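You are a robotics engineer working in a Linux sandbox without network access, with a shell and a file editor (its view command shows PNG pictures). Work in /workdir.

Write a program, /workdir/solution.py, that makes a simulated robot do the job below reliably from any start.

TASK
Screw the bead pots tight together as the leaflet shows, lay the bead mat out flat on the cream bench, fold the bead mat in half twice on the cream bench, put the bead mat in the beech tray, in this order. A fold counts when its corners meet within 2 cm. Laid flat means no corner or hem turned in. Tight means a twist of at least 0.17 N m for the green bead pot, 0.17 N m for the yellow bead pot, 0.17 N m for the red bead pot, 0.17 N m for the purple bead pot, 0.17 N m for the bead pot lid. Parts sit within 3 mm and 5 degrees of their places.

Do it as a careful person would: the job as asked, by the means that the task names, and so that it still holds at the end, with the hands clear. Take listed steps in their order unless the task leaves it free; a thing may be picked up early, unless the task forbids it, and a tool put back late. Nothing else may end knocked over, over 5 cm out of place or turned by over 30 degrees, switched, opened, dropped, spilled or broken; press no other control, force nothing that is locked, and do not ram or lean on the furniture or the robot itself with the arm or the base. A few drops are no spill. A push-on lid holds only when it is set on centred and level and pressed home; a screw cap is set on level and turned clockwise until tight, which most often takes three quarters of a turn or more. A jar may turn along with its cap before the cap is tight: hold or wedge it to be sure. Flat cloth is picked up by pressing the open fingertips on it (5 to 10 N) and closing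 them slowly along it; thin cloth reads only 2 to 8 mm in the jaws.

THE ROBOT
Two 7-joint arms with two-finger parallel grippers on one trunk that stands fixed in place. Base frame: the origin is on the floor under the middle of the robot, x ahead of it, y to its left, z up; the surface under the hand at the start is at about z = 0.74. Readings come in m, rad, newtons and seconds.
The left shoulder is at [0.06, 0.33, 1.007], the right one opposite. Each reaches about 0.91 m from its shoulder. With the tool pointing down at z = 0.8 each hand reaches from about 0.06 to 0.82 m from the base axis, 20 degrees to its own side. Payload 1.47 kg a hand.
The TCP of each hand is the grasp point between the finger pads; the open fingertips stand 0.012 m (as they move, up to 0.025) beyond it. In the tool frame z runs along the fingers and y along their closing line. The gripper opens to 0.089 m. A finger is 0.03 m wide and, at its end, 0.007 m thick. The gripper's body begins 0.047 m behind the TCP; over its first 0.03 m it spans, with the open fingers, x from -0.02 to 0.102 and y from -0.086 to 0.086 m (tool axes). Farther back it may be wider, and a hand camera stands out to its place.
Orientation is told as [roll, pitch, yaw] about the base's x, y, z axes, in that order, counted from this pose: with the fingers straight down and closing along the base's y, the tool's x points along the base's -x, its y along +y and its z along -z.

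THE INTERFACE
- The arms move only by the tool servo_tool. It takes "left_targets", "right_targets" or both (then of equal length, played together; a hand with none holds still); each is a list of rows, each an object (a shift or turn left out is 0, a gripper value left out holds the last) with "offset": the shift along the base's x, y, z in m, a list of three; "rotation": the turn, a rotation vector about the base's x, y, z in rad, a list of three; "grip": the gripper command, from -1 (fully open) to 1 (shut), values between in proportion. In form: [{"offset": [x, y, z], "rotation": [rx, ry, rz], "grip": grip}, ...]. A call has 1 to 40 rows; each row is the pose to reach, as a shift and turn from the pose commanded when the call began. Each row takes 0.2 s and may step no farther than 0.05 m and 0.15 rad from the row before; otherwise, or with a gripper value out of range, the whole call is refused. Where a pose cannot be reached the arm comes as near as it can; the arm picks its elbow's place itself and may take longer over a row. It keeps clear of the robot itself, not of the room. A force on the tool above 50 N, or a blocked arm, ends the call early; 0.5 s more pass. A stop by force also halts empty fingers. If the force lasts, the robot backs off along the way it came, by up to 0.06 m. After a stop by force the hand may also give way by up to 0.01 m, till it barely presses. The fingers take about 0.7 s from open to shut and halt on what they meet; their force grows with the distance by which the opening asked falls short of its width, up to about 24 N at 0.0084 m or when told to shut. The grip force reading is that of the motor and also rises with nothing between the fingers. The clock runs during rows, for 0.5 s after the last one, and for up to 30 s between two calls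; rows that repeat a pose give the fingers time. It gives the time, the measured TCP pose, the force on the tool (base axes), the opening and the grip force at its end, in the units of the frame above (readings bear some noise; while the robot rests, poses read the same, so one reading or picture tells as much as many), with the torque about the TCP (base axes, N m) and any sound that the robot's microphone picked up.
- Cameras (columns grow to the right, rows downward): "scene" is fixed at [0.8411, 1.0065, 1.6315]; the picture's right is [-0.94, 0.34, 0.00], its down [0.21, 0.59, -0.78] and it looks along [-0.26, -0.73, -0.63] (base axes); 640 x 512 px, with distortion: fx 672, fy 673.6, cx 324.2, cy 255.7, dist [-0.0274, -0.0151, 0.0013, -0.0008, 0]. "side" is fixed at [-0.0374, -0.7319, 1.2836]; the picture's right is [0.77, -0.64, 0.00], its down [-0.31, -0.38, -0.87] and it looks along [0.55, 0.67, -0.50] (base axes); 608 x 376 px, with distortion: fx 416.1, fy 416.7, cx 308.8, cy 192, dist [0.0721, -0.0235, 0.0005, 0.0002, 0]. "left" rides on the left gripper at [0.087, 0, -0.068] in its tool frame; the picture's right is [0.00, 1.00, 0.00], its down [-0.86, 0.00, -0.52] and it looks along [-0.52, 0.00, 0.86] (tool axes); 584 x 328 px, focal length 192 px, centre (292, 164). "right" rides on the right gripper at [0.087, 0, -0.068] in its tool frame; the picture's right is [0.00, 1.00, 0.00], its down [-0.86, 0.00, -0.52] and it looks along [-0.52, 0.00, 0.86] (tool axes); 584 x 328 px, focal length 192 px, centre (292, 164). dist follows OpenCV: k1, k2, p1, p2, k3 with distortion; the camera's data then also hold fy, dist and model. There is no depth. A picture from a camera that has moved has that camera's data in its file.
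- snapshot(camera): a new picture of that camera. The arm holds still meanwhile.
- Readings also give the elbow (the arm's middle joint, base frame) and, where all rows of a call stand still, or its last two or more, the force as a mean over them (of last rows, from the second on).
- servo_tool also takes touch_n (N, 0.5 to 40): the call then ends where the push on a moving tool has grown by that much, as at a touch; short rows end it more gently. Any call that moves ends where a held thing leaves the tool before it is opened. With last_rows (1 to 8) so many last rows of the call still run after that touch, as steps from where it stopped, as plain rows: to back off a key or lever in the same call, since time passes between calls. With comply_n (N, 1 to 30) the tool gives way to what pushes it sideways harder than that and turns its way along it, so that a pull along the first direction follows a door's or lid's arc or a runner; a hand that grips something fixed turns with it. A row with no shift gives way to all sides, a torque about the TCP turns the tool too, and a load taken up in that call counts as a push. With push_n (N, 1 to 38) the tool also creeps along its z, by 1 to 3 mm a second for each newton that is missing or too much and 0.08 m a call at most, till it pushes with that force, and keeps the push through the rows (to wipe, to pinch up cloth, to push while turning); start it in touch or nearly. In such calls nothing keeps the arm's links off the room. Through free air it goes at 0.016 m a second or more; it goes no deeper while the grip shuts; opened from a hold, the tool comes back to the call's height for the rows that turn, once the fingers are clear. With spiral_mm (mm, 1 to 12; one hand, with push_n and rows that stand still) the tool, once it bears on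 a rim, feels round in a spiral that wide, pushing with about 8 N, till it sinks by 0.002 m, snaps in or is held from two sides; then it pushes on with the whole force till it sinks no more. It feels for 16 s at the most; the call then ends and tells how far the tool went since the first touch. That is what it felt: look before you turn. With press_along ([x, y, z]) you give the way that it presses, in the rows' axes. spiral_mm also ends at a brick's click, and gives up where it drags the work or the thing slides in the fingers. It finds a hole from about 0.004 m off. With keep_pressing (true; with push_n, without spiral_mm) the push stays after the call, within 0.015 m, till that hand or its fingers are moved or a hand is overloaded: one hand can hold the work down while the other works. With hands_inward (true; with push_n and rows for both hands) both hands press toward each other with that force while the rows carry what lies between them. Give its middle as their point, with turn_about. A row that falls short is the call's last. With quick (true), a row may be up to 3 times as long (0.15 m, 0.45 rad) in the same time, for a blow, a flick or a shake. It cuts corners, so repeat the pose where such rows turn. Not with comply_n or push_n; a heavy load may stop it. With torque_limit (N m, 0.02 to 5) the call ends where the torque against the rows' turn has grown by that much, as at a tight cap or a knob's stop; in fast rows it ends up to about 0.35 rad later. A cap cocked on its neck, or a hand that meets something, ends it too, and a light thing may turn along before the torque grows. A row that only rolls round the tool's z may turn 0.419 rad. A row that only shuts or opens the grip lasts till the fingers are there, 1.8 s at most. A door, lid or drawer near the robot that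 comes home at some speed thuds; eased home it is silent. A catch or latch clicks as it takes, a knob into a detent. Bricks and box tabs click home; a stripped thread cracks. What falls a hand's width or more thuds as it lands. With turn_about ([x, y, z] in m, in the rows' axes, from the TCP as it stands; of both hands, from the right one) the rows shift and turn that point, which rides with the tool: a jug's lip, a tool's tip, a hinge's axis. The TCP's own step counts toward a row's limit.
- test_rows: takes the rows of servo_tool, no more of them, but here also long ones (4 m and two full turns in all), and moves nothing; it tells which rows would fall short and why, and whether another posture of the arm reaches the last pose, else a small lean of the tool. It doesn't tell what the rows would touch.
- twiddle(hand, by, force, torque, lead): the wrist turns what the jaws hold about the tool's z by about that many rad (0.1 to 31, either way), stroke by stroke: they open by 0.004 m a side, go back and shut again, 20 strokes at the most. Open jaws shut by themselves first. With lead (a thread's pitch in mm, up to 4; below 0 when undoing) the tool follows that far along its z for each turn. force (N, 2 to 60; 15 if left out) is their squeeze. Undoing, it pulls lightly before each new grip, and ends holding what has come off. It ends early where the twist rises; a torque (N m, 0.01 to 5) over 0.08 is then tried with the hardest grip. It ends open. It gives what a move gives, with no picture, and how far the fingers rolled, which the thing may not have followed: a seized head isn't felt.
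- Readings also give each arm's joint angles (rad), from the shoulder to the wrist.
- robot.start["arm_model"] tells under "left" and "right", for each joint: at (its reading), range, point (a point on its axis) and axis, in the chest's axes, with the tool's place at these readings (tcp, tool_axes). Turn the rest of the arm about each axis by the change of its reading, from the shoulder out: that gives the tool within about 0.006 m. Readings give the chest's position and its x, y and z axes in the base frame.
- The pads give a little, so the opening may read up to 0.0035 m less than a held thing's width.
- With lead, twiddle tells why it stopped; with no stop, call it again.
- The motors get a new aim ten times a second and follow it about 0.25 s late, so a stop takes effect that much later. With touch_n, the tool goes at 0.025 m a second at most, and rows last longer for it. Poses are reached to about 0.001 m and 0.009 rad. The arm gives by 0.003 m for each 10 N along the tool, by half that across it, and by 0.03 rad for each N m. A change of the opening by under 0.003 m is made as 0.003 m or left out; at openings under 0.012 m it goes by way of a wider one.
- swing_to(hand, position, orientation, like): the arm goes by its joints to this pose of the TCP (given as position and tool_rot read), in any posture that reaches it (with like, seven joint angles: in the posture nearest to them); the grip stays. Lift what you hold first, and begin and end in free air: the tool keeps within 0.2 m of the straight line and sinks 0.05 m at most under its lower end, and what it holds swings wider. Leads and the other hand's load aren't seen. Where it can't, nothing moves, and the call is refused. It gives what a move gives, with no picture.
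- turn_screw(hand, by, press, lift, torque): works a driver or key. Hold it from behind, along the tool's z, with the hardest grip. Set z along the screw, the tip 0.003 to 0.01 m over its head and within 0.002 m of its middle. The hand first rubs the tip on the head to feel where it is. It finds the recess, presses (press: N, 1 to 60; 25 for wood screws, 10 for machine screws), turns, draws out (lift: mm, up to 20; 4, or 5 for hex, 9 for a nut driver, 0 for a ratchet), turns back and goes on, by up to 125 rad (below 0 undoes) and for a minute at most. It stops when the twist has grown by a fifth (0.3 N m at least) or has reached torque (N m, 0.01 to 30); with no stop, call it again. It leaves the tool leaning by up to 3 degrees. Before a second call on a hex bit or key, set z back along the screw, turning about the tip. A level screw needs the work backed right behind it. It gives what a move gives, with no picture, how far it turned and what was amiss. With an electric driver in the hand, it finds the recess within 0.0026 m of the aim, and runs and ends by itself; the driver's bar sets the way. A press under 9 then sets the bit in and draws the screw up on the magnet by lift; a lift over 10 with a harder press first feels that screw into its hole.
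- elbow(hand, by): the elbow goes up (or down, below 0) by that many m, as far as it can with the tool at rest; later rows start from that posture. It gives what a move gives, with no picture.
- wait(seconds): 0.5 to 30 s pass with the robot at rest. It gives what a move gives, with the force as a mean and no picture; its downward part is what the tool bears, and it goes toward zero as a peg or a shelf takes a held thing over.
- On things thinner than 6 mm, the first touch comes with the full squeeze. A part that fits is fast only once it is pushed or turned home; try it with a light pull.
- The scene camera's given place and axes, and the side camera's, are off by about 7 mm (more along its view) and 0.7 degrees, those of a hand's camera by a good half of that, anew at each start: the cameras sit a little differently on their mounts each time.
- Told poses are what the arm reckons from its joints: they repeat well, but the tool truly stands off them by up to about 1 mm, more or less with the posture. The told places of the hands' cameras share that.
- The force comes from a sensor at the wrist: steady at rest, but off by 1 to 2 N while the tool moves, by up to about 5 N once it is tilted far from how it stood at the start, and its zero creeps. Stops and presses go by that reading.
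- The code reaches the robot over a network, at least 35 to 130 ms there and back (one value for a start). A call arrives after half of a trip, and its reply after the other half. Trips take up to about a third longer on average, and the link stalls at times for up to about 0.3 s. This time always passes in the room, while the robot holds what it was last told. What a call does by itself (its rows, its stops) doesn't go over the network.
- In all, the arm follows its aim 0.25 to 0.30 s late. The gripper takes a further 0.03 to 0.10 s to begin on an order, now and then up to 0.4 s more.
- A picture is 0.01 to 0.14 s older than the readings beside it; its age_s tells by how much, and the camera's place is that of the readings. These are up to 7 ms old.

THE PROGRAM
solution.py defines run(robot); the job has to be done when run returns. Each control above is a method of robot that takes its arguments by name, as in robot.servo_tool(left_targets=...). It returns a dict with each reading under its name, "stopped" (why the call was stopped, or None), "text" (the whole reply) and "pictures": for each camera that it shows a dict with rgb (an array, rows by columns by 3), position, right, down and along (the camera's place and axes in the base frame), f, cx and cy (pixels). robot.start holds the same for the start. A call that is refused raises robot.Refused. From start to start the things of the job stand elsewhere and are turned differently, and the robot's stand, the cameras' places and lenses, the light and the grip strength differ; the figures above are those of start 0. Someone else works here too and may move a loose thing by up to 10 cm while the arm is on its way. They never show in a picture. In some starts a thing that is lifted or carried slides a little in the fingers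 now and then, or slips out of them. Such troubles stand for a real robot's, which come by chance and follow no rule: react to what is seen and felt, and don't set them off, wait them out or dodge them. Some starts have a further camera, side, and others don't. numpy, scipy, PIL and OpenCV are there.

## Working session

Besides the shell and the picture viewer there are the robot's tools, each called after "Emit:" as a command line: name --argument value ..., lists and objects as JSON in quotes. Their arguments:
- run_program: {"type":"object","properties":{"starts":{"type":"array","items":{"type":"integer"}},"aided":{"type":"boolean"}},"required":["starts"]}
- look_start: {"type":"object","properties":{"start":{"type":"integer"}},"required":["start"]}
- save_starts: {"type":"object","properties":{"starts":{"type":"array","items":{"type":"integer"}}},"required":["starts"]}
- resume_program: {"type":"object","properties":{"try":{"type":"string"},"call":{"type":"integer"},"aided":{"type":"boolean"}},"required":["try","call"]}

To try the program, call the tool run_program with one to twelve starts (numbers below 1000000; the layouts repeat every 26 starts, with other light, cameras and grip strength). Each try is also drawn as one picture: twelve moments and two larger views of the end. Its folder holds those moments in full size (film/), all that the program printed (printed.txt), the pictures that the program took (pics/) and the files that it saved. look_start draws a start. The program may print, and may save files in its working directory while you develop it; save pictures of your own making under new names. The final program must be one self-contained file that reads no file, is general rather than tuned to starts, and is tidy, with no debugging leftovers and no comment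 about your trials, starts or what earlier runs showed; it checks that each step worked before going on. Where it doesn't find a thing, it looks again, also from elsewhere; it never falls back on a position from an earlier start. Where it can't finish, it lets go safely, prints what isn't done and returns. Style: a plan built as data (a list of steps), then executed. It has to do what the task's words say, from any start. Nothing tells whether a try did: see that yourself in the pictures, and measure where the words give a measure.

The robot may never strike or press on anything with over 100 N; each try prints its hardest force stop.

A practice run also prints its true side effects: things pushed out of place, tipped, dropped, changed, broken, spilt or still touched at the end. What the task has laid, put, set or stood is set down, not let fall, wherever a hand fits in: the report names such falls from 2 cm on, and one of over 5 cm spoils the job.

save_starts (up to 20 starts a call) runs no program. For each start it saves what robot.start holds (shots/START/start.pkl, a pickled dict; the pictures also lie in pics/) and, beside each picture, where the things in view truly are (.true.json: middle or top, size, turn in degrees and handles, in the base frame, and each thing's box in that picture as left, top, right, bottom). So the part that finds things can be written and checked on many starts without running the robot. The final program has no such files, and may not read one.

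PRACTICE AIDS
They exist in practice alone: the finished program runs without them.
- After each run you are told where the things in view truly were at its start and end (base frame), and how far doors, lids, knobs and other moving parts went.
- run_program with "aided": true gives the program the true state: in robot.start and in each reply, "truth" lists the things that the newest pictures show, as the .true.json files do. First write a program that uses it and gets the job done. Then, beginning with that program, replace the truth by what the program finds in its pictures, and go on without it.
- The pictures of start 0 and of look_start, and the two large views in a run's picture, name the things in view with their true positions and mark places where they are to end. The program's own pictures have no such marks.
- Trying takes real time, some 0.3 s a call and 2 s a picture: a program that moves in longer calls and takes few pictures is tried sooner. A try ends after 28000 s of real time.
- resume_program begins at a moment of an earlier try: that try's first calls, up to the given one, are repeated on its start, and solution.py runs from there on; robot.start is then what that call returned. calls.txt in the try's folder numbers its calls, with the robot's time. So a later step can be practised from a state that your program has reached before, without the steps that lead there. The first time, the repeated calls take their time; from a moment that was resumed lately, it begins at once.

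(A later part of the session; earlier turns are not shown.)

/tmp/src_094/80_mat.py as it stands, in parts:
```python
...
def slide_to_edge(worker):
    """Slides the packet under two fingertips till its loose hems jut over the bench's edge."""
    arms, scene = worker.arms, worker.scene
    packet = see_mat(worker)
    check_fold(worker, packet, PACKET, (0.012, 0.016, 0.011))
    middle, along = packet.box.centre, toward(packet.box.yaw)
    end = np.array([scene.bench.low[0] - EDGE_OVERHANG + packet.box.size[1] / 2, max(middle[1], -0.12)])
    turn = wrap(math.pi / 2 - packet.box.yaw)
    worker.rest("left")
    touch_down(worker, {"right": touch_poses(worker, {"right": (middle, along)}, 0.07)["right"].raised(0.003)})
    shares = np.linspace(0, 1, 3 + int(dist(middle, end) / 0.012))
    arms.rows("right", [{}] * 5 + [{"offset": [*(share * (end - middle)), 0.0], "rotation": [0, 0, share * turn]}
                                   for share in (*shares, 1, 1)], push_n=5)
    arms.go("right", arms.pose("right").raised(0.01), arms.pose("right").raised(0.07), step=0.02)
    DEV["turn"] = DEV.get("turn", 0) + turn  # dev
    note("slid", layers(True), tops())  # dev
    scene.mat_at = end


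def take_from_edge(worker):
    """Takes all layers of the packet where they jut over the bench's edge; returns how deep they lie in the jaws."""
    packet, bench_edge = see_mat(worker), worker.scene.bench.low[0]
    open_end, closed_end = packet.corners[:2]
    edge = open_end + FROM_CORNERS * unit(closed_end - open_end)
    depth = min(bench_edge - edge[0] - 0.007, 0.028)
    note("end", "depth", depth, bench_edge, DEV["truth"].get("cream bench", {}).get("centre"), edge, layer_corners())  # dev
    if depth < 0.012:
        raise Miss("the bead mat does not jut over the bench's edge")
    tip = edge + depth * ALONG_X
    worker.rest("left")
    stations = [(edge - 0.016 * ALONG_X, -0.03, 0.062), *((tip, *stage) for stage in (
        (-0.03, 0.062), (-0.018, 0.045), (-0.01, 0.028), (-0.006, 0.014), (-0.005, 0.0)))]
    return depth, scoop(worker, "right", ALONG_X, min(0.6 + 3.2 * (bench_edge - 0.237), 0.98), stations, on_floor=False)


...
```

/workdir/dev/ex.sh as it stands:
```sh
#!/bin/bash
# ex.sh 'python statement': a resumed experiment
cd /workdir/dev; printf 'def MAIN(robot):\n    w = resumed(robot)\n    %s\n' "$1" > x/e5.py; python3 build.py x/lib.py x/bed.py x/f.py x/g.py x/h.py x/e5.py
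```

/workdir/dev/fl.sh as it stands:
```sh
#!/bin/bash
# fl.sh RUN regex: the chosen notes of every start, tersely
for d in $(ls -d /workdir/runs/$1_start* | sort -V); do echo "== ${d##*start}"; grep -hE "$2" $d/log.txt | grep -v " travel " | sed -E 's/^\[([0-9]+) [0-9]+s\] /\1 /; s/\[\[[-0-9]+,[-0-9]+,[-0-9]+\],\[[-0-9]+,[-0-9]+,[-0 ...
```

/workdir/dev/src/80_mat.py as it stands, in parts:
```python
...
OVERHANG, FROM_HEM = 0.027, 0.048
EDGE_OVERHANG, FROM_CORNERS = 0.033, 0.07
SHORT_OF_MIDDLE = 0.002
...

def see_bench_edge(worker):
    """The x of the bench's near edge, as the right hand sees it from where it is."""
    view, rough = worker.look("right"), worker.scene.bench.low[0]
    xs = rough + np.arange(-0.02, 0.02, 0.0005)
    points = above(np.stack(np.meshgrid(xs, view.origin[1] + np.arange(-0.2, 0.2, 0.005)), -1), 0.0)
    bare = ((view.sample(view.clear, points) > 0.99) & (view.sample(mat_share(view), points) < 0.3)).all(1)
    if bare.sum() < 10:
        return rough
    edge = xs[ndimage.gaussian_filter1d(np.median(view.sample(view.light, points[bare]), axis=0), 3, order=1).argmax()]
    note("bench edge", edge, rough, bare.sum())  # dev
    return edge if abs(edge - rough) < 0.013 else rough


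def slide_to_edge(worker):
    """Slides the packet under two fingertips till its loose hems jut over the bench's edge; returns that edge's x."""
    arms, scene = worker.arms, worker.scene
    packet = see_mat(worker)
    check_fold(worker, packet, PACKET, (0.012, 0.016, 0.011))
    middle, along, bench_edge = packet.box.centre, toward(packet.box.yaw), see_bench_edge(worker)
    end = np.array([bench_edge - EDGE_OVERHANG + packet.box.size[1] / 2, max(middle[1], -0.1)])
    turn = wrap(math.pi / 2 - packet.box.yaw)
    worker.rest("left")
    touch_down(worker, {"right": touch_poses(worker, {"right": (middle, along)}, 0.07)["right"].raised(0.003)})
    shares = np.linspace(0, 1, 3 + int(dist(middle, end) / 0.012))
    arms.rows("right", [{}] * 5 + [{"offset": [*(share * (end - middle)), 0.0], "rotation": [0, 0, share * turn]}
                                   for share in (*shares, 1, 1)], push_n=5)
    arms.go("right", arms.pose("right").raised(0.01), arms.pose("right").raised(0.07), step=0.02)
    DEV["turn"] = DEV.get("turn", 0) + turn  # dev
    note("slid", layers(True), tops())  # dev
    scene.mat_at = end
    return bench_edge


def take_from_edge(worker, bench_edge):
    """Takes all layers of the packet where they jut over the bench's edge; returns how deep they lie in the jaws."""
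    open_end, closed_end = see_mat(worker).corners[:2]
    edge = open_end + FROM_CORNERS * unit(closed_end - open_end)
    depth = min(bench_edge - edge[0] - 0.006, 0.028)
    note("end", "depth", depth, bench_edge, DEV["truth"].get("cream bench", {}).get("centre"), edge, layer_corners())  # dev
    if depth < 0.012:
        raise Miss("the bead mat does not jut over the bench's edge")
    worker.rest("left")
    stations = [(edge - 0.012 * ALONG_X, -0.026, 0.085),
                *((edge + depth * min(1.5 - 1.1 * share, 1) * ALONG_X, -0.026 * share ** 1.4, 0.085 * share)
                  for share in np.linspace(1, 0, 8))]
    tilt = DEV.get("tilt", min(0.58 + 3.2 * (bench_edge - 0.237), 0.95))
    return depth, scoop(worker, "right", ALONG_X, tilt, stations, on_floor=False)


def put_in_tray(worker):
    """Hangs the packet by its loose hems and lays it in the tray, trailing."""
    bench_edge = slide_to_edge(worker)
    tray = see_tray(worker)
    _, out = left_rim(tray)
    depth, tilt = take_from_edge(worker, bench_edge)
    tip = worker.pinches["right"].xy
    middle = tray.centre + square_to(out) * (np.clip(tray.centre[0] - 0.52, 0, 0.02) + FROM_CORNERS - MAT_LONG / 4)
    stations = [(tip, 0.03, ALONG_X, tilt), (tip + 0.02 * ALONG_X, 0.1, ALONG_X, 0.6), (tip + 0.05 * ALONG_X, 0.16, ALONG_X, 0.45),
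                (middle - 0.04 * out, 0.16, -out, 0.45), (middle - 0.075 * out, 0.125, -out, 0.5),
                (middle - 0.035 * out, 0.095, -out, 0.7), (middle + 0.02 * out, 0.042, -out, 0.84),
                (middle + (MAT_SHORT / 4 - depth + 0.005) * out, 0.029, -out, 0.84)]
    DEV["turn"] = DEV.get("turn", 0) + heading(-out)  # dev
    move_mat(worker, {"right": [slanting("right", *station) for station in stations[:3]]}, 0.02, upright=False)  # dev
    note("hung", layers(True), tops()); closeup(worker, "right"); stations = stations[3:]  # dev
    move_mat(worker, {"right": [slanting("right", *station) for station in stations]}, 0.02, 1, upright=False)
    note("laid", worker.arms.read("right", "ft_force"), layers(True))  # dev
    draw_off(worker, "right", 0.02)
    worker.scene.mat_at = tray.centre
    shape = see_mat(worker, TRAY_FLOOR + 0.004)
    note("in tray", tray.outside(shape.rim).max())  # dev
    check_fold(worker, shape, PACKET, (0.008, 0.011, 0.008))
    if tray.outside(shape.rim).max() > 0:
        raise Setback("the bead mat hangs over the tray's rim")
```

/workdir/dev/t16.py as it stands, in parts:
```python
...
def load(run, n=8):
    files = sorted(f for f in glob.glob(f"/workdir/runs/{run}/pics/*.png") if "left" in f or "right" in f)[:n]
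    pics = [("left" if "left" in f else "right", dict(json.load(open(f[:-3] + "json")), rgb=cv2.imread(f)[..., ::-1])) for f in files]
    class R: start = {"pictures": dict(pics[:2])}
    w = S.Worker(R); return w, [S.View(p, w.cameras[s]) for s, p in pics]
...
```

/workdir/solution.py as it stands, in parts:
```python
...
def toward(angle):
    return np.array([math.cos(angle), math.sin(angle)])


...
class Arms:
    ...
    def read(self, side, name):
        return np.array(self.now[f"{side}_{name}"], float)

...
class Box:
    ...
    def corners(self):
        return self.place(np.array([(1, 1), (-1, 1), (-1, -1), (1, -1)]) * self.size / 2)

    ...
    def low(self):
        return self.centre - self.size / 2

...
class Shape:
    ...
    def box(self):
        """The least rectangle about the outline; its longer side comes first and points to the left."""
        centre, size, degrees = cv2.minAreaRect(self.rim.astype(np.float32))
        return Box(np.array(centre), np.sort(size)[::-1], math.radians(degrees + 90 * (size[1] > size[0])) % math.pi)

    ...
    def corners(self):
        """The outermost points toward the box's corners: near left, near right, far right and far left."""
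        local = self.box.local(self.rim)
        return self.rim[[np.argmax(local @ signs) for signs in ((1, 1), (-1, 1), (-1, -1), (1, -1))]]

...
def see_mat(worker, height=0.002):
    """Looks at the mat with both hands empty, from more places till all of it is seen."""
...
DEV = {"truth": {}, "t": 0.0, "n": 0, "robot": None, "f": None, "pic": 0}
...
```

```bash
cd /workdir/dev; cat src/70_cloth.py; cat src/50_worker.py
```

```text
# ---------------------------------------------------------------- handling the mat

DRAG_HEIGHT = 0.031
ALONG_X, ALONG_Y = np.eye(2)


@dataclass(frozen=True)
class Pinch:
    """Where the fingers meet and which way they open; if it is one-sided, only the finger ahead moves."""
    xy: np.ndarray
    across: np.ndarray
    width: float = 0.04
    one_sided: bool = False

    @property
    def slide(self):
        """The hand's shift for each unit by which the jaws open."""
        return self.across / 2 * self.one_sided


def bring_hands(worker, poses):
    """Brings one or both hands to their poses through free air; a hand that is in the way goes first."""
    arms = worker.arms
    for side in sorted(poses, key=lambda side: -dist(poses[side].at, arms.at(other_side(side)))):
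        other = other_side(side)
        if dist(poses[side].at[:2], arms.at(other)[:2]) < 0.2 and not pinching(worker, other) and (
                other not in poses or dist(poses[other].at, arms.at(other)) > 0.01):
            worker.rest(other)
        worker.travel(side, poses[side], settle=0)


def look_down(worker, spots, height=0.25):
    """Views of the bench from above, {side: place to look at}."""
    poses = {}
    for side, xy in spots.items():
        pose = Pose(above((max(xy[0] + 0.07, 0.22 + 0.8 * height), xy[1]), height), 0.0, 0.4, 0.0)
        while not reaches(side, pose):
            pose = pose.over(pose.at[:2] + 0.02 * unit(SHOULDER[side][:2] - pose.at[:2]), pitch=pose.pitch * 0.85)
        poses[side] = replace(pose, yaw=float(np.clip(0.0, *yaw_range(side, pose.at))))
    bring_hands(worker, poses)
    worker.arms.follow({side: [pose] for side, pose in poses.items()}, settle=1)
    return [worker.look(side) for side in spots]


def outline_of_mat(worker, views, height=0.002):
    scene = worker.scene
    shape = Shape(views, Grid(scene.bench.low - (0.06, 0.04), scene.bench.high - (0.06, 0.0), 0.002), height)
    if shape.found:
        scene.note_mat(shape.grid.value(shape.mask, scene.grid.points) > 0.5)
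    show(worker, views, shape)  # dev
    return shape


def see_mat(worker, height=0.002):
    """Looks at the mat with both hands empty, from more places till all of it is seen."""
    scene, views = worker.scene, []
    for forward, aside in ((0.0, 0.0), (-0.06, 0.06), (0.05, -0.06), (0.0, 0.35), (0.0, -0.35)):
        x, y = scene.mat_at + (forward, aside)
        sides = [side for side in SIDES if OUTWARD[side] * y > -0.22]
        views += look_down(worker, {side: (x, y + OUTWARD[side] * 0.13 * (len(sides) - 1)) for side in sides})
        shape = outline_of_mat(worker, views, height)
        if shape.whole or (shape.found and scene.bench.outside(shape.rim).max() > 0):
            break
    if not shape.found:
        raise Trouble("the bead mat is nowhere to be seen")
    return shape


def pinching(worker, side):
    return side in worker.pinches and 0.0006 < worker.arms.opening(side) < 0.022


def touch_poses(worker, spots, width, margin=REACH_MARGIN):
    """Poses with the fingertips just over the bench, {side: (place, way in which the jaws open)}, that have room."""
    def options(side, xy, across):
        for yaw in yaws_like(side, xy, heading(across) + math.pi / 2, math.pi):
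            yield leaned(side, Pose(above(xy, tip_length(width) + 0.004), yaw, width=width), margin)

    def cost(poses):
        balls = {side: hand_balls([pose], width)[0] for side, pose in poses.items()}
        gap = min(worker.scene.gap(own[own[:, 3] > 0.01]).min() for own in balls.values())
        balls = {side: balls.get(side, worker.balls(side)) for side in SIDES}
        return (100 * max(0.02 - gap, 0) + 100 * max(0.04 - apart(*balls.values()).min(), 0)
                + 0.1 * sum(abs(pose.yaw - OUTWARD[side] * 1.2) for side, pose in poses.items()))

    choices = itertools.product(*(options(side, *spot) for side, spot in spots.items()))
    return min((dict(zip(spots, poses)) for poses in choices), key=cost)


def touch_down(worker, poses):
    """Lowers the hands to their poses, or till they bear on the mat."""
    arms = worker.arms
    bring_hands(worker, {side: pose.raised(0.07) for side, pose in poses.items()})
    arms.follow({side: [pose.raised(0.025)] for side, pose in poses.items()}, step=0.025, settle=1)
    if any(dist(arms.at(side), pose.raised(0.025).at) > 0.012 for side, pose in poses.items()):
        raise Setback("a hand cannot get at the bead mat")
    arms.follow({side: [pose] for side, pose in poses.items()}, step=0.005, settle=1, touch_n=12)


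def work_jaws(arms, slides, widths, force):
    """Presses the fingertips on and takes the jaws through some openings, while each hand slides along."""
    arms.call("servo_tool", push_n=force, **{
        f"{side}_targets": [{}] * 4 + [{"grip": grip_value(width), "offset": [*(slide * (width - widths[0])), 0.0]}
                                       for width in (*widths[1:], widths[-1])] for side, slide in slides.items()})


def pinch(worker, pinches):
    """Pinches the mat, {side: Pinch}; a hand that comes up empty tries once more, wider and harder."""
    arms = worker.arms
    for wider in (0.0, 0.015):
        empty = {side: grip for side, grip in pinches.items() if not pinching(worker, side)}
        if empty:
            width = min(max(grip.width for grip in empty.values()) + wider, FULL_OPENING)
            touch_down(worker, touch_poses(worker, {side: (grip.xy + grip.slide * width, grip.across)
                                                    for side, grip in empty.items()}, width))
            work_jaws(arms, {side: grip.slide for side, grip in empty.items()}, np.linspace(width, 0, 8 + 4 * (width > 0.06)),
                      10 if wider else 8)
            worker.pinches.update(empty)
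            arms.follow({side: [arms.pose(side).raised(0.012)] for side in empty}, step=0.012)
            note("pinched", {side: (arms.opening(side), round(arms.pose(side).height, 4)) for side in empty})  # dev
    if not all(pinching(worker, side) for side in pinches):
        raise Setback("the bead mat could not be pinched")


def move_mat(worker, paths, step=0.03, settle=0, upright=True):
    """Takes the pinching hands through lists of poses."""
    stopped = worker.arms.persist(paths, step, settle, upright)
    if not all(pinching(worker, side) for side in paths):
        raise Setback("the bead mat slipped from the fingers")
    if stopped:
        raise Setback("a hand could not follow its way with the bead mat")


def turned_yaw(side, xy, yaw):
    """The yaw in the wrist's range that is the same as a yaw, or nearest to it."""
    low, high = yaw_range(side, xy)
    return float(np.clip((low + high) / 2 + wrap(yaw - (low + high) / 2), low - 0.15, high + 0.15))


def hang_by_one(worker, side, xy, height, turn):
    """Lifts the mat with one hand and lets it hang over a place, turned by an angle."""
    pose = worker.arms.pose(side)
    lifted = pose.over(pose.at, height)
    move_mat(worker, {side: [lifted, lifted.over(xy, yaw=turned_yaw(side, xy, pose.yaw + turn))]}, settle=3)


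def hands_line(arms):
    """The middle between the hands, the heading from the right one to the left one, and their distance."""
    left, right = (arms.at(side)[:2] for side in SIDES)
    return (left + right) / 2, math.pi / 2 + wrap(heading(left - right) - math.pi / 2), dist(left, right)


def swing(worker, stations, span=None, step=0.03, settle=0, right_higher=0.0):
    """Takes both pinching hands through stations: (x and y of their middle, heading of their line, height)."""
    poses = {side: worker.arms.pose(side) for side in SIDES}
    middle, angle, now = hands_line(worker.arms)
    stations = np.array([(*middle, angle, poses["left"].height), *stations])
    stations = np.concatenate([np.linspace(a, b, 2 + int(abs(b[2] - a[2]) / 0.3))[1:] for a, b in zip(stations, stations[1:])])
    move_mat(worker, {side: [Pose(above((x, y) + OUTWARD[side] * (span or now) / 2 * toward(turned), height),
                                  pose.yaw + turned - angle).raised(right_higher * (side == "right"))
                             for x, y, turned, height in stations]
                      for side, pose in poses.items()}, step, settle)


def draw_taut(worker, longest, tension):
    """Moves the pinching hands apart till the mat pulls."""
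    arms = worker.arms
    poses = {side: arms.pose(side) for side in SIDES}
    _, angle, span = hands_line(arms)
    way = toward(angle)

    def pull():
        return (arms.read("right", "ft_force") - arms.read("left", "ft_force"))[:2] @ way

    arms.rows("left", [{}] * 3)
    loose, gain, pulls = pull(), 0.0, []
    while span + gain < longest and pull() - loose < tension:
        gain += 0.005 * tension
        move_mat(worker, {side: [pose.over(pose.at[:2] + OUTWARD[side] * gain / 2 * way)]
                          for side, pose in poses.items()}, settle=2)
        pulls.append(round(float(pull() - loose), 1))  # dev
    note("span", span + gain, pulls[-4:], len(pulls), mat_state(True))  # dev


def hang_by_two(worker, ahead, height, slack=0.0):
    """Lifts the mat with both hands and hangs it along the bench's edge, so far ahead of it."""
    middle, angle, span = hands_line(worker.arms)
    place = (worker.scene.bench.low[0] + ahead, mat_line(worker.scene))
    swing(worker, [(*middle, angle, height * 0.9), (*place, math.pi / 2, height)], span - slack, settle=1)


def draw_along(worker, stations):
    """Draws the mat that both hands hold through stations: (distance ahead of the bench's edge, height)."""
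    scene = worker.scene
    edge, y = scene.bench.low[0], mat_line(scene)
    swing(worker, [(edge + ahead, y, math.pi / 2, height) for ahead, height in stations], step=0.022, settle=1)
    worker.trailing = ALONG_X * np.sign(stations[-2][0] - stations[-1][0])
    scene.mat_at = np.array([edge + stations[-1][0], y]) + 0.1 * worker.trailing
    note("laid", mat_state(True))  # dev


def release(worker, sides):
    """Opens the fingers where they are and lifts them clear."""
    arms = worker.arms
    arms.call("servo_tool", **{f"{side}_targets": [{"grip": grip_value(0.035)}] for side in sides})
    arms.follow({side: [arms.pose(side).raised(0.07)] for side in sides}, step=0.03)
    for side in sides:
        del worker.pinches[side]


def lay_down(worker, side, end, way, run):
    """Lowers the mat that hangs from one hand while moving along a way, so that it trails behind."""
    pose = worker.arms.pose(side)
    stations = ((run, pose.height - 0.015), (run - 0.12, pose.height - 0.055), (0.04, DRAG_HEIGHT + 0.008), (0.0, DRAG_HEIGHT))
    note("hung", mat_state(True))  # dev
    move_mat(worker, {side: [pose.over(end - way * back, height) for back, height in stations]}, step=0.025, settle=1)
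    worker.scene.mat_at = end - way * pose.height / 2
    note("laid", mat_state(True))  # dev


def spread_out(worker, sides):
    """Lets go by opening the fingertips on the bench, which draws the pleat out again."""
    arms, slides = worker.arms, {}
    for side in sides:
        across = toward(arms.pose(side).yaw + math.pi / 2)
        outward = np.sign(across @ (arms.at(side) - arms.at(other_side(side)))[:2])
        slides[side] = outward * across / 2 * worker.pinches.pop(side).one_sided
    arms.follow({side: [arms.pose(side).over(arms.at(side), tip_length(0) + 0.003)] for side in sides}, step=0.01)
    work_jaws(arms, slides, np.linspace(0, 0.05, 7), 5)
    arms.follow({side: [arms.pose(side).raised(0.08)] for side in sides}, step=0.03)


def slip_off(worker, way, wipe):
    """Lets go of a fold; the trailing finger stays where it is, then wipes the pleat over."""
    arms, width = worker.arms, 0.027
    rows = [{"grip": grip_value(width * share), "offset": [*(way * width / 2 * share), 0.0]} for share in (0.33, 0.66, 1, 1)]
    rows += [{"offset": [*(way * (width / 2 + wipe * share)), rise]}
             for share, rise in ((0.33, 0.002), (0.66, 0.004), (1, 0.008), (1, 0.04), (1, 0.075))]
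    arms.call("servo_tool", **{f"{side}_targets": rows for side in worker.pinches})
    worker.pinches.clear()


def abandon_mat(worker):
    """Brings what a hand still holds of the mat over the bench, lowers it, lets go and lifts the hands clear."""
    arms, scene = worker.arms, worker.scene
    keeper = next((side for side in SIDES if pinching(worker, side) and arms.pose(side).height > 0.07), None)
    for side in set(worker.pinches) - {keeper}:
        release(worker, [side])
    if keeper:
        pose, outward = arms.pose(keeper), OUTWARD[keeper] * ALONG_Y
        scene.mat_at = np.array([scene.bench.low[0] + 0.17, mat_line(scene)])
        worker.rest(other_side(keeper))
        stations = (pose.at, 0.4), (scene.mat_at - 0.1 * outward, 0.4), (scene.mat_at + 0.2 * outward, 0.05)
        arms.persist({keeper: [pose.over(*station) for station in stations]}, step=0.025)
        release(worker, [keeper])
    for side in SIDES:
        if arms.pose(side).height < 0.1:
            arms.go(side, arms.pose(side).over(arms.at(side), 0.12))
        if arms.jammed(side):
            arms.go(side, arms.pose(side).over(arms.at(side), 0.25))
            arms.resettle(side, worker.rest_pose(side).at)


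def stroke(worker, strokes):
    """Presses the shut fingertips on the mat and draws them along, {side: (start, shift)}."""
    arms = worker.arms
    touch_down(worker, touch_poses(worker, strokes, 0.0, 0.04))
    arms.call("servo_tool", push_n=4, **{
        f"{side}_targets": [{}] * 5 + [{"offset": [*(share * shift), 0.0]} for share in np.linspace(0, 1, 7)]
        for side, (_, shift) in strokes.items()})
    arms.follow({side: [arms.pose(side).raised(0.07)] for side in strokes}, step=0.03)


# ---------------------------------------------------------------- the worker

def other_side(side):
    return SIDES[1 - SIDES.index(side)]


class Worker:
    """The robot together with what it has learnt of the scene."""

    def __init__(self, robot):
        self.arms = Arms(robot)
        self.cameras = {side: Camera(robot.start["pictures"][side]) for side in SIDES}
        self.sightings, self.landmarks = [], {}
        self.scene = None
        self.hang = dict.fromkeys(SIDES, 0.0)
        self.pinches = {}
        self.trailing = np.zeros(2)
        self.leniency = 1.0

    def look(self, side):
        view = View(self.arms.robot.snapshot(camera=side)["pictures"][side], self.cameras[side])
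        if self.scene:
            view.hide(leaflet_corners(self.scene.leaflet))
        return view

    def balls(self, side):
        return hand_balls([self.arms.pose(side)], self.arms.opening(side), self.hang[side])[0]

    def travel(self, side, goal, settle=1):
        """Moves a hand through free air; returns why it stopped early, if it did."""
        arms = self.arms
        width = max(arms.opening(side), goal.width or 0.0)
        way = route(self.scene, side, arms.pose(side), goal, width, self.hang[side], self.balls(other_side(side)))
        if way is None:
            raise Setback(f"the {side} hand finds no free way")
        note("travel", side, [(p.at.round(3).tolist(), round(p.yaw, 1)) for p in way])  # dev
        way = [replace(pose, width=goal.width) for pose in way]
        stopped = arms.go(side, *way, step=0.04 - 0.05 * math.sqrt(self.hang[side]), settle=settle)
        if stopped == "out of reach" and arms.awkward(side) and not self.hang[side]:
            arms.resettle(side, self.rest_pose(side).at)
        note("   travel end", arms.read(side, "elbow"), arms.read(side, "joint angles"))  # dev
        if not self.hang[side]:
            arms.raise_elbow(side)
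        return stopped

    def rest_pose(self, side):
        outward = OUTWARD[side]
        aside = np.clip(outward * self.scene.bench.centre[1] + 0.55, 0.15, 0.6)
        return Pose(above((0.3, outward * aside), 0.23), outward * 0.9, width=FULL_OPENING)

    def rest(self, side):
        if dist(self.arms.at(side), self.rest_pose(side).at) > 0.03:
            self.travel(side, self.rest_pose(side), settle=0)

    def outline(self, view, part, guess):
        return Outline(view, self.scene.stack_of(part), guess)

    def outline_place(self, view, part, guess, reach=0.012):
        """The exact place of a part, or of the tower, that stands near a guess, or None."""
        xy, contrast = self.outline(view, part, guess).fit(reach)
        DEV["n"] > 13 and note("   fit", part.name, contrast)  # dev
        return xy if contrast > 0.17 and np.abs(xy - guess).max() < reach else None

    def add_sighting(self, view, part, xy):
        landmark = self.landmarks.setdefault(part, len(self.sightings))
        self.sightings.append(Sighting(view, landmark, xy, *self.outline(view, part, xy).stretches(xy)))

    def calibrate(self):
        if self.sightings:
            places = calibrate(list(self.cameras.values()), self.sightings)
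            self.scene.places.update({part: places[landmark] for part, landmark in self.landmarks.items()})

    def moved(self, part, xy=None):
        """Notes a part's new place, or that it has none."""
        self.landmarks.pop(part, None)
        self.scene.places.pop(part, None)
        if xy is not None:
            self.scene.places[part] = np.array(xy[:2])

    def recognise(self, views, part, grid):
        free = (self.scene.leaflet.outside(grid.points) > 0.01) & (self.scene.bench.outside(grid.points) < -0.012)
        return spot(views, self.scene.stack_of(part), grid, free)

    def keep_track(self, view, part):
        """Notes it if a view shows that a part was moved; returns how surely it shows the part."""
        last = self.scene.places[part]
        xy, sure = self.recognise([view], part, Grid.around(last, 0.16, 0.003))
        if dist(xy, last) > 0.03 and sure > 0.6:
            note("moved", part.name, last, xy, sure)  # dev
            self.moved(part, xy)
        return (xy, sure) if dist(xy, self.scene.places[part]) < 0.03 else (last, 0.0)

    def locate(self, side, part, close=False):
        """Looks at a part from where the hand is and keeps track of its neighbours; returns its place or None."""
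        view = self.look(side)
        for neighbour, xy in list(self.scene.places.items()):
            if neighbour is not part and dist(xy, self.arms.at(side)[:2]) < 0.2:
                self.keep_track(view, neighbour)
        for neighbour, xy in self.scene.places.items():
            if dist(xy, view.origin[:2]) < dist(self.scene.places[part], view.origin[:2]):
                view.hide(can_corners(xy, self.scene.height(neighbour)))
        if self.hang[side]:
            view.hide(can_corners(self.arms.at(side)[:2], 0.02) + (0, 0, self.arms.pose(side).height - self.hang[side]))
        xy = self.outline_place(view, part, self.scene.places[part], 0.009) if close else None
        if xy is None and not self.hang[side]:
            rough, sure = self.keep_track(view, part)
            xy = self.outline_place(view, part, rough, 0.014) if sure > 0.42 else None
        if xy is None:
            return None
        if dist(xy, self.scene.places[part]) > 0.005:
            self.moved(part, xy)
        self.add_sighting(view, part, xy)
        self.calibrate()
        self.scene.places[part] = self.outline(view, part, xy).fit(0.004)[0]
        return self.scene.places[part]

    def lookouts(self):
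        """Poses from which the hands, between them, see the whole bench."""
        near, middle = self.scene.bench.low[0], self.scene.bench.centre[1]
        for forward, aside in ((0.2, 0.3), (0.2, 0.0), (0.2, -0.3), (0.36, 0.42), (0.36, -0.42), (0.08, 0.12)):
            xy = np.array([near + forward, middle + aside])
            side = "left" if xy[1] > -0.02 else "right"
            while not reaches(side, Pose(above(xy, 0.22), 0.0)):
                xy += 0.02 * unit(SHOULDER[side][:2] - xy)
            yield side, Pose(above(xy, 0.22), bearing(side, xy) + OUTWARD[side] * 0.1, 0.15, FULL_OPENING)

    def search(self, part):
        """Looks round the bench till a part is seen."""
        for side in SIDES:
            if self.arms.pose(side).height < 0.2:
                self.arms.go(side, self.arms.pose(side).over(self.arms.at(side), 0.21))
        views, grid = [], Grid(self.scene.bench.low, self.scene.bench.high, 0.003)
        for side, pose in self.lookouts():
            self.rest(other_side(side))
            self.travel(side, pose)
            views.append(self.look(side))
            xy, sure = self.recognise(views, part, grid)
            note("search", part.name, xy, sure)  # dev
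            if sure > 0.62:
                break
        if sure < 0.35:
            raise Trouble(f"the {part.name} is nowhere to be seen")
        self.moved(part, xy)

    def map_mat(self, views):
        """Notes where the heaped mat lies."""
        scene = self.scene
        covered = fused(views, scene.grid, mat_share, 0.02)[0] > 0.45
        if BLUE in scene.places:
            covered &= np.linalg.norm(scene.grid.points - scene.places[BLUE], axis=-1) > 0.036
        scene.note_mat(largest_patch(covered & (scene.leaflet.outside(scene.grid.points) > 0)))


def survey(worker):
    """Looks over the bench from several sides, finds the things and calibrates the hands' cameras."""
    arms = worker.arms
    views = [View(arms.robot.start["pictures"][side], worker.cameras[side]) for side in SIDES]
    middle = (arms.at("left")[1] + arms.at("right")[1]) / 2 - 0.04
    for side in SIDES:
        if arms.awkward(side):
            arms.resettle(side, arms.at(side) + (-0.03, OUTWARD[side] * 0.08, 0.05))
    for shift in (0.0, 0.08, -0.08):
        arms.follow({side: [Pose(above((0.42, middle + shift + OUTWARD[side] * 0.3), 0.27), 0.0, 0.25, FULL_OPENING)]
                     for side in SIDES}, settle=1)
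        views += [worker.look(side) for side in SIDES]
        arms.follow({side: [Pose(above((0.47, middle + shift - 0.04 + OUTWARD[side] * 0.2), 0.17), OUTWARD[side] * 0.8)]
                     for side in SIDES})
        for turn in (2.2, 1.7):
            arms.roll({side: OUTWARD[side] * turn for side in SIDES}, settle=1)
            views += [worker.look(side) for side in SIDES]
        arms.roll({side: OUTWARD[side] * -2.9 for side in SIDES})
        bench = find_bench(views)
        leaflet, tray = (find(views, bench) if bench else None for find in (find_leaflet, find_tray))
        if leaflet and tray:
            break
    else:
        raise Trouble("the bench, the leaflet or the tray is not to be seen")
    worker.scene = Scene(bench, leaflet, tray)
    find_parts(worker, views)
    for part in TOWER:
        if part not in worker.scene.places:
            worker.search(part)


def find_parts(worker, views):
    """Notes where some views show the pots, the lid and the mat."""
    bench = worker.scene.bench
    for view in views:
        view.hide(leaflet_corners(worker.scene.leaflet))
    for part in TOWER:
        xy, sure = worker.recognise(views, part, Grid(bench.low, bench.high, 0.003))
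        note("survey", part.name, xy, sure, off(part, xy))  # dev
        if sure > 0.45:
            worker.moved(part, xy)
            for view in views:
                if (exact := worker.outline_place(view, part, xy)) is not None:
                    worker.add_sighting(view, part, exact)
    worker.calibrate()
    worker.map_mat(views)
```

```bash
cd /workdir/runs/096_start11; ls; ls pics | head -30; grep -n "bench edge" log.txt; cat /workdir/dev/src/30_find.py | sed -n 1,110p
```

```text
calls.txt
film
film.png
log.txt
m009.png
m026.png
m031.png
m036.png
m044.png
o009.npz
o026.npz
o044.npz
pics
printed.txt
solution.py
237_right.json
237_right.png
238_left.json
238_left.png
239_right.json
239_right.png
240_scene.json
240_scene.png
241_scene.json
241_scene.png
245_left.json
245_left.png
246_right.json
246_right.png
247_right.json
247_right.png
254_scene.json
254_scene.png
257_right.json
257_right.png
262_left.json
262_left.png
263_right.json
263_right.png
269_right.json
269_right.png
271_scene.json
271_scene.png
273_scene.json
273_scene.png
7:[10 392s] bench edge 0.2775 0.287 74
# ---------------------------------------------------------------- finding things

@dataclass(frozen=True)
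class Box:
    """A rectangle on the bench plane; the first of its sizes runs along its yaw."""
    centre: np.ndarray
    size: np.ndarray
    yaw: float = 0.0

    def local(self, xy):
        return (np.asarray(xy)[..., :2] - self.centre) @ np.array([toward(self.yaw), toward(self.yaw + math.pi / 2)]).T

    def outside(self, xy):
        """The distance from the rim, below zero within."""
        over = np.abs(self.local(xy)) - self.size / 2
        return np.linalg.norm(np.maximum(over, 0), axis=-1) + np.minimum(over.max(-1), 0)

    def place(self, local):
        return self.centre + np.asarray(local) @ np.array([toward(self.yaw), toward(self.yaw + math.pi / 2)])

    @property
    def corners(self):
        return self.place(np.array([(1, 1), (-1, 1), (-1, -1), (1, -1)]) * self.size / 2)

    @property
    def low(self):
        return self.centre - self.size / 2

    @property
    def high(self):
        return self.centre + self.size / 2


def fused(views, grid, image, height=0.0):
    """The mean over the views of image(view) on the grid, and how many views see each cell."""
    points = above(grid.points, height)
    seen = [view.sample(view.clear, points) for view in views]
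    total = sum(view.sample(image(view), points) * weight for view, weight in zip(views, seen))
    return total / np.maximum(sum(seen), 1e-3), sum(seen)


def fit_box(grid, evidence, size, yaws, depth=np.inf):
    """The rectangle with most evidence just inside its rim and least just outside, judged up to a depth."""
    offsets = Grid.around((0, 0), math.ceil((np.linalg.norm(size) / 2 + 0.05) / grid.cell) * grid.cell
                          + grid.cell / 4, grid.cell).points + grid.cell / 4
    best = None, -np.inf
    for yaw in yaws:
        box = Box(np.zeros(2), size, yaw)
        rim, judged = box.outside(offsets), box.local(offsets)[..., 0] + size[0] / 2 < depth
        kernel = (np.clip(-rim / grid.cell, -1, 1) * (np.abs(rim) < 0.04) * judged).astype(np.float32)
        centre, score = grid.best(cv2.filter2D(evidence.astype(np.float32), -1, kernel / np.abs(kernel).sum(),
                                               borderType=cv2.BORDER_CONSTANT))
        if score > best[1]:
            best = Box(centre, size, float(yaw)), score
    return best


def find_bench(views):
    grid = Grid((0.05, -1.25), (1.15, 1.35), 0.005)
    share, seen = fused(views, grid, View.bare_bench)
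    bench, score = fit_box(grid, (2 * share - 1) * np.minimum(seen, 1), BENCH_SIZE, [0.0])
    return bench if score > 0.25 else None


def find_leaflet(views, bench):
    grid = Grid(bench.low + (0.25, 0.0), bench.high + (0.05, 0.0), 0.004)
    paper, seen = fused(views, grid, lambda view: (1 - view.bare_bench()) * (np.abs(view.smooth_chroma(2.5)) < 0.24))
    evidence = (2 * paper - 1) * np.minimum(seen, 1) * (bench.outside(grid.points) < -0.02)
    leaflet, score = fit_box(grid, evidence, np.array([LEAFLET_DEPTH, LEAFLET_WIDTH]),
                             np.radians(np.arange(-4, 5, 1.0)), depth=0.035)
    return leaflet if score > 0.25 else None


def leaflet_corners(leaflet):
    """The corners of the wedge that the leaning leaflet takes up."""
    grown = replace(leaflet, size=leaflet.size + 0.012).corners
    return np.concatenate([above(grown, 0.0), above(grown[[0, 3]] - 0.03 * toward(leaflet.yaw), LEAFLET_HEIGHT)])


def can_corners(xy, height):
    rim = xy + POT_RADIUS * np.array([toward(angle) for angle in np.arange(8) * math.tau / 8])
    return np.concatenate([above(rim, 0.0), above(rim, height)])


def find_tray(views, bench, last=None):
    """The tray; if its last place is given, exactly, from views that were taken above it."""
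    if last is None:
        grid, height, yaws = Grid(bench.low, bench.high, 0.004), TRAY_HEIGHT * 0.7, np.radians(np.arange(-90, 90, 2))
    else:
        grid, height, yaws = Grid.around(last.centre, 0.3, 0.002), TRAY_HEIGHT, last.yaw + np.radians(np.arange(-20, 21))
    share, seen = fused(views, grid, lambda view: view.tint(TRAY_HUE, 0.3), height)
    evidence = (2 * share - 1) * np.minimum(seen, 1) * (bench.outside(grid.points) < -0.01)
    tray, score = fit_box(grid, evidence, TRAY_SIZE, yaws)
    return tray if score > 0.4 else None


def mat_share(view):
    return view.tint(MAT_HUE, 0.5)


def levels(stack, foot=0.0):
    """The parts of a stack with the heights of their feet, the topmost first."""
    return [(part, foot + POT_PITCH * level) for level, part in enumerate(stack)][::-1]


def top_response(view, part, grid, foot):
    """How much each cell looks like the middle of a part's top, and whether the view shows the cell."""
    points = above(grid.points, foot + min(part.height, 0.02))
    seen = view.sample(view.clear, points)
```

View /workdir/runs/096_start11/pics/247_right.png

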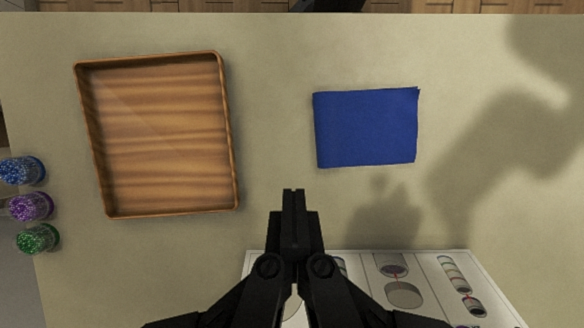

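```bash
cd /workdir/dev; cat > /tmp/be.py <<'EOF'
import json,glob,re,numpy as np,cv2,sys
from scipy import ndimage
from PIL import Image
def prof(p,true):
    j=json.load(open(p.replace('.png','.json')))
    rgb=np.asarray(Image.open(p).convert('RGB'),np.float32)
    o=np.array(j['position']);F=np.array([j['right'],j['down'],j['along']])
    xs=true+np.arange(-0.024,0.0161,0.002); ys=o[1]+np.arange(-0.2,0.2,0.005)
    X,Y=np.meshgrid(xs,ys);P=np.stack([X,Y,0*X+0.74],-1)
    l=(P-o)@F.T;px=(np.array([j['cx'],j['cy']])+j['f']*l[...,:2]/l[...,2:]).astype(np.float32)
    im=cv2.remap(rgb,px,None,cv2.INTER_LINEAR)
    print(p,o.round(3))
    for c in range(3): print(np.median(im[...,c],0).round().astype(int))
prof('/workdir/runs/096_start11/pics/247_right.png',0.287)
EOF
python3 /tmp/be.py
```

```text
/workdir/runs/096_start11/pics/247_right.png [ 0.473 -0.166  1.086]
[ 87  86  85  85  81  99 160 163 162 162 161 162 162 162 161 160 160 160
 160 160 160]
[ 69  69  67  67  64  86 150 154 153 153 152 152 153 152 152 152 151 151
 151 151 151]
[ 48  48  46  46  42  63 119 121 119 120 119 120 120 120 119 119 118 118
 118 119 119]
```

```bash
cd /workdir/dev; cat /tmp/e.py | head -20; cat > /tmp/e.py <<'EOF'
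import re
p='/workdir/dev/src/80_mat.py'
s=open(p).read()
def sub(a,b):
    global s
    assert s.count(a)==1,(a,s.count(a))
    s=s.replace(a,b)
i=s.index('def see_bench_edge'); j=s.index('def slide_to_edge')
s=s[:i]+s[j:]
sub('''jut over the bench's edge; returns that edge's x."""''','''jut over the bench's edge."""''')
sub('''    middle, along, bench_edge = packet.box.centre, toward(packet.box.yaw), see_bench_edge(worker)
    end = np.array([bench_edge - EDGE_OVERHANG''','''    middle, along = packet.box.centre, toward(packet.box.yaw)
    end = np.array([scene.bench.low[0] - EDGE_OVERHANG''')
sub('''    scene.mat_at = end
    return bench_edge
''','''    scene.mat_at = end
''')
sub('''def take_from_edge(worker, bench_edge):''','''def take_from_edge(worker):''')
sub('''    open_end, closed_end = see_mat(worker).corners[:2]
''','''    bench_edge, (open_end, closed_end) = worker.scene.bench.low[0], see_mat(worker).corners[:2]
''')
sub('''    tilt = DEV.get("tilt", min(0.58 + 3.2 * (bench_edge - 0.237), 0.95))
''','''    tilt = min(0.58 + 3.2 * (bench_edge - 0.237), 0.95)
    tilt = DEV.get("tilt", tilt)  # dev
''')
sub('''    bench_edge = slide_to_edge(worker)
''','''    slide_to_edge(worker)
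''')
sub('''take_from_edge(worker, bench_edge)''','''take_from_edge(worker)''')
sub('EDGE_OVERHANG, FROM_CORNERS = 0.033','EDGE_OVERHANG, FROM_CORNERS = 0.03')
open(p,'w').write(s)
EOF
python3 /tmp/e.py; python3 build.py --final; python3 ck.py; cp ../solution.py /tmp/final_a.py; ./ex.sh 'calibrated(w,"080_start11"); match_order([[-4,2,2],[0,-1,3],[4,-3,19]]); DEV["tilt"]=0.55; put_in_tray(w)'
```

```text
from sub import *
sub('80_mat.py',
 ('(FROM_HEM + 0.002) * unit(far - near)\n    side','FROM_HEM * unit(far - near)\n    side'),
 ('dist(tip, goal) - 0.005) * along','dist(tip, goal) - 0.002) * along'),
 ('EDGE_OVERHANG, FROM_CORNERS = 0.039, 0.07','EDGE_OVERHANG, FROM_CORNERS = 0.033, 0.07'),
 ('for tilt in (tilt, tilt - 0.12, tilt - 0.24):','for tilt in tilt - np.array([0.0, 0.08, 0.16, 0.24]):'),
 ('''        if not (arms.go(side, start.raised(0.025), step=0.02) or arms.go(side, start.raised(0.005), step=0.005, settle=1)):
''','''        if not (arms.go(side, start.raised(0.025), step=0.02)
                or arms.go(side, start.raised(0.005 if on_floor else -0.004), step=0.005, settle=1)):
'''),
 ('''    arms.go(side, *(pose.raised(higher) for pose in onward), step=0.008, settle=3)
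''','''    arms.persist({side: [pose.raised(higher) for pose in onward]}, step=0.008, settle=3, upright=False)
'''),
 ('def slide_to_edge(worker):','''def see_bench_edge(worker):
    """The x of the bench's near edge, as the right hand sees it from where it is."""
    view, rough = worker.look("right"), worker.scene.bench.low[0]
    xs = rough + np.arange(-0.02, 0.02, 0.0005)
    points = above(np.stack(np.meshgrid(xs, view.origin[1] + np.arange(-0.2, 0.2, 0.005)), -1), 0.0)
    bare = ((view.sample(view.clear, points) > 0.99) & (view.sample(mat_share(view), points) < 0.3)).all(1)
    if bare.sum() < 10:
undefined set()
```

Emit:
resume_program --try "083_start11" --call 197 --aided true

```text
start 11: the program ran to its end; ended at 457 s after 45 calls; force stops 0; side effects: none; picture: runs/097_start11/film.png
truly, at the start (base frame, m): blue bead pot middle [0.634, -0.041, 0.756], turned 82.0 degrees; green bead pot middle [0.413, -0.046, 0.756], turned -60.0 degrees; yellow bead pot middle [0.555, 0.132, 0.756], turned -67.0 degrees; red bead pot middle [0.584, 0.042, 0.756], turned 88.0 degrees; purple bead pot middle [0.526, -0.113, 0.756], turned 71.0 degrees; bead pot lid middle [0.619, 0.237, 0.747], turned -8.0 degrees; bead mat middle [0.47, 0.307, 0.758], its own corners [[0.419, 0.42, 0.754], [0.502, 0.33, 0.75], [0.48, 0.265, 0.771], [0.494, 0.382, 0.741]], 26% lying open; cream bench top [0.587, -0.04, 0.74], turned -90.0 degrees; beech tray top [0.48, -0.381, 0.745], turned -86.0 degrees; beech tray middle [0.48, -0.381, 0.752], turned -86.0 degrees; bead pot leaflet middle [0.781, -0.04, 0.873], turned -90.0 degrees
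truly, at the end (base frame, m): blue bead pot middle [0.533, -0.63, 0.756], turned 10.0 degrees; green bead pot middle [0.658, -0.626, 0.756], turned -45.0 degrees; yellow bead pot middle [0.694, 0.525, 0.756], turned -43.0 degrees; red bead pot middle [0.633, 0.526, 0.756], turned 93.0 degrees; purple bead pot middle [0.597, -0.626, 0.756], turned 70.0 degrees; bead pot lid middle [0.571, 0.527, 0.747], turned -51.0 degrees; bead mat middle [0.492, -0.368, 0.756], its own corners [[0.574, -0.305, 0.746], [0.574, -0.306, 0.748], [0.572, -0.307, 0.758], [0.498, -0.334, 0.746]], 25% lying open; cream bench top [0.587, -0.04, 0.74], turned -90.0 degrees; beech tray top [0.48, -0.382, 0.745], turned -86.0 degrees; beech tray middle [0.48, -0.382, 0.752], turned -86.0 degrees; bead pot leaflet middle [0.781, -0.04, 0.873], turned -90.0 degrees
<run_path>.Setback: the corners of the fold do not meet
```

```bash
cd /workdir/dev; ./fl.sh 097 'bench edge|folded\?|scooped|SETBACK|slid|hung|end depth|laid \[|in tray| ! |Error' 240
```

```text
== 11
9 folded? [4.9 8. ] -1 0.266 4.4 Q[[-4,2,2],[0,-1,3],[4,-3,19]] GAP 20
16 slid Q[[-4,2,1],[0,-2,3],[2,-4,19]] top 18
25 end depth 0.0196 0.287 None [ 0.2614 -0.018 ] [[ 0.263 0.049 -0.001]
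32 scooped right 0 0.0043 [ 0.9 -0.1 4.9] Q[[-4,3,6],[1,0,10],[20,-2,20]] rim -333/24 -330/18 -325/38 -330/28
34 hung Q[[-2,-1,9],[-3,8,12],[-5,22,18]] top 185
37 laid [-0.1 -0.7 -0.4] Q[[-34,53,6],[-28,57,29],[-22,60,40]]
43 in tray -0.0341
43 folded? [-10.8 7.8] -9 0.243 8 Q[[-28,76,0],[-27,76,2],[-26,74,12]] GAP 81
```

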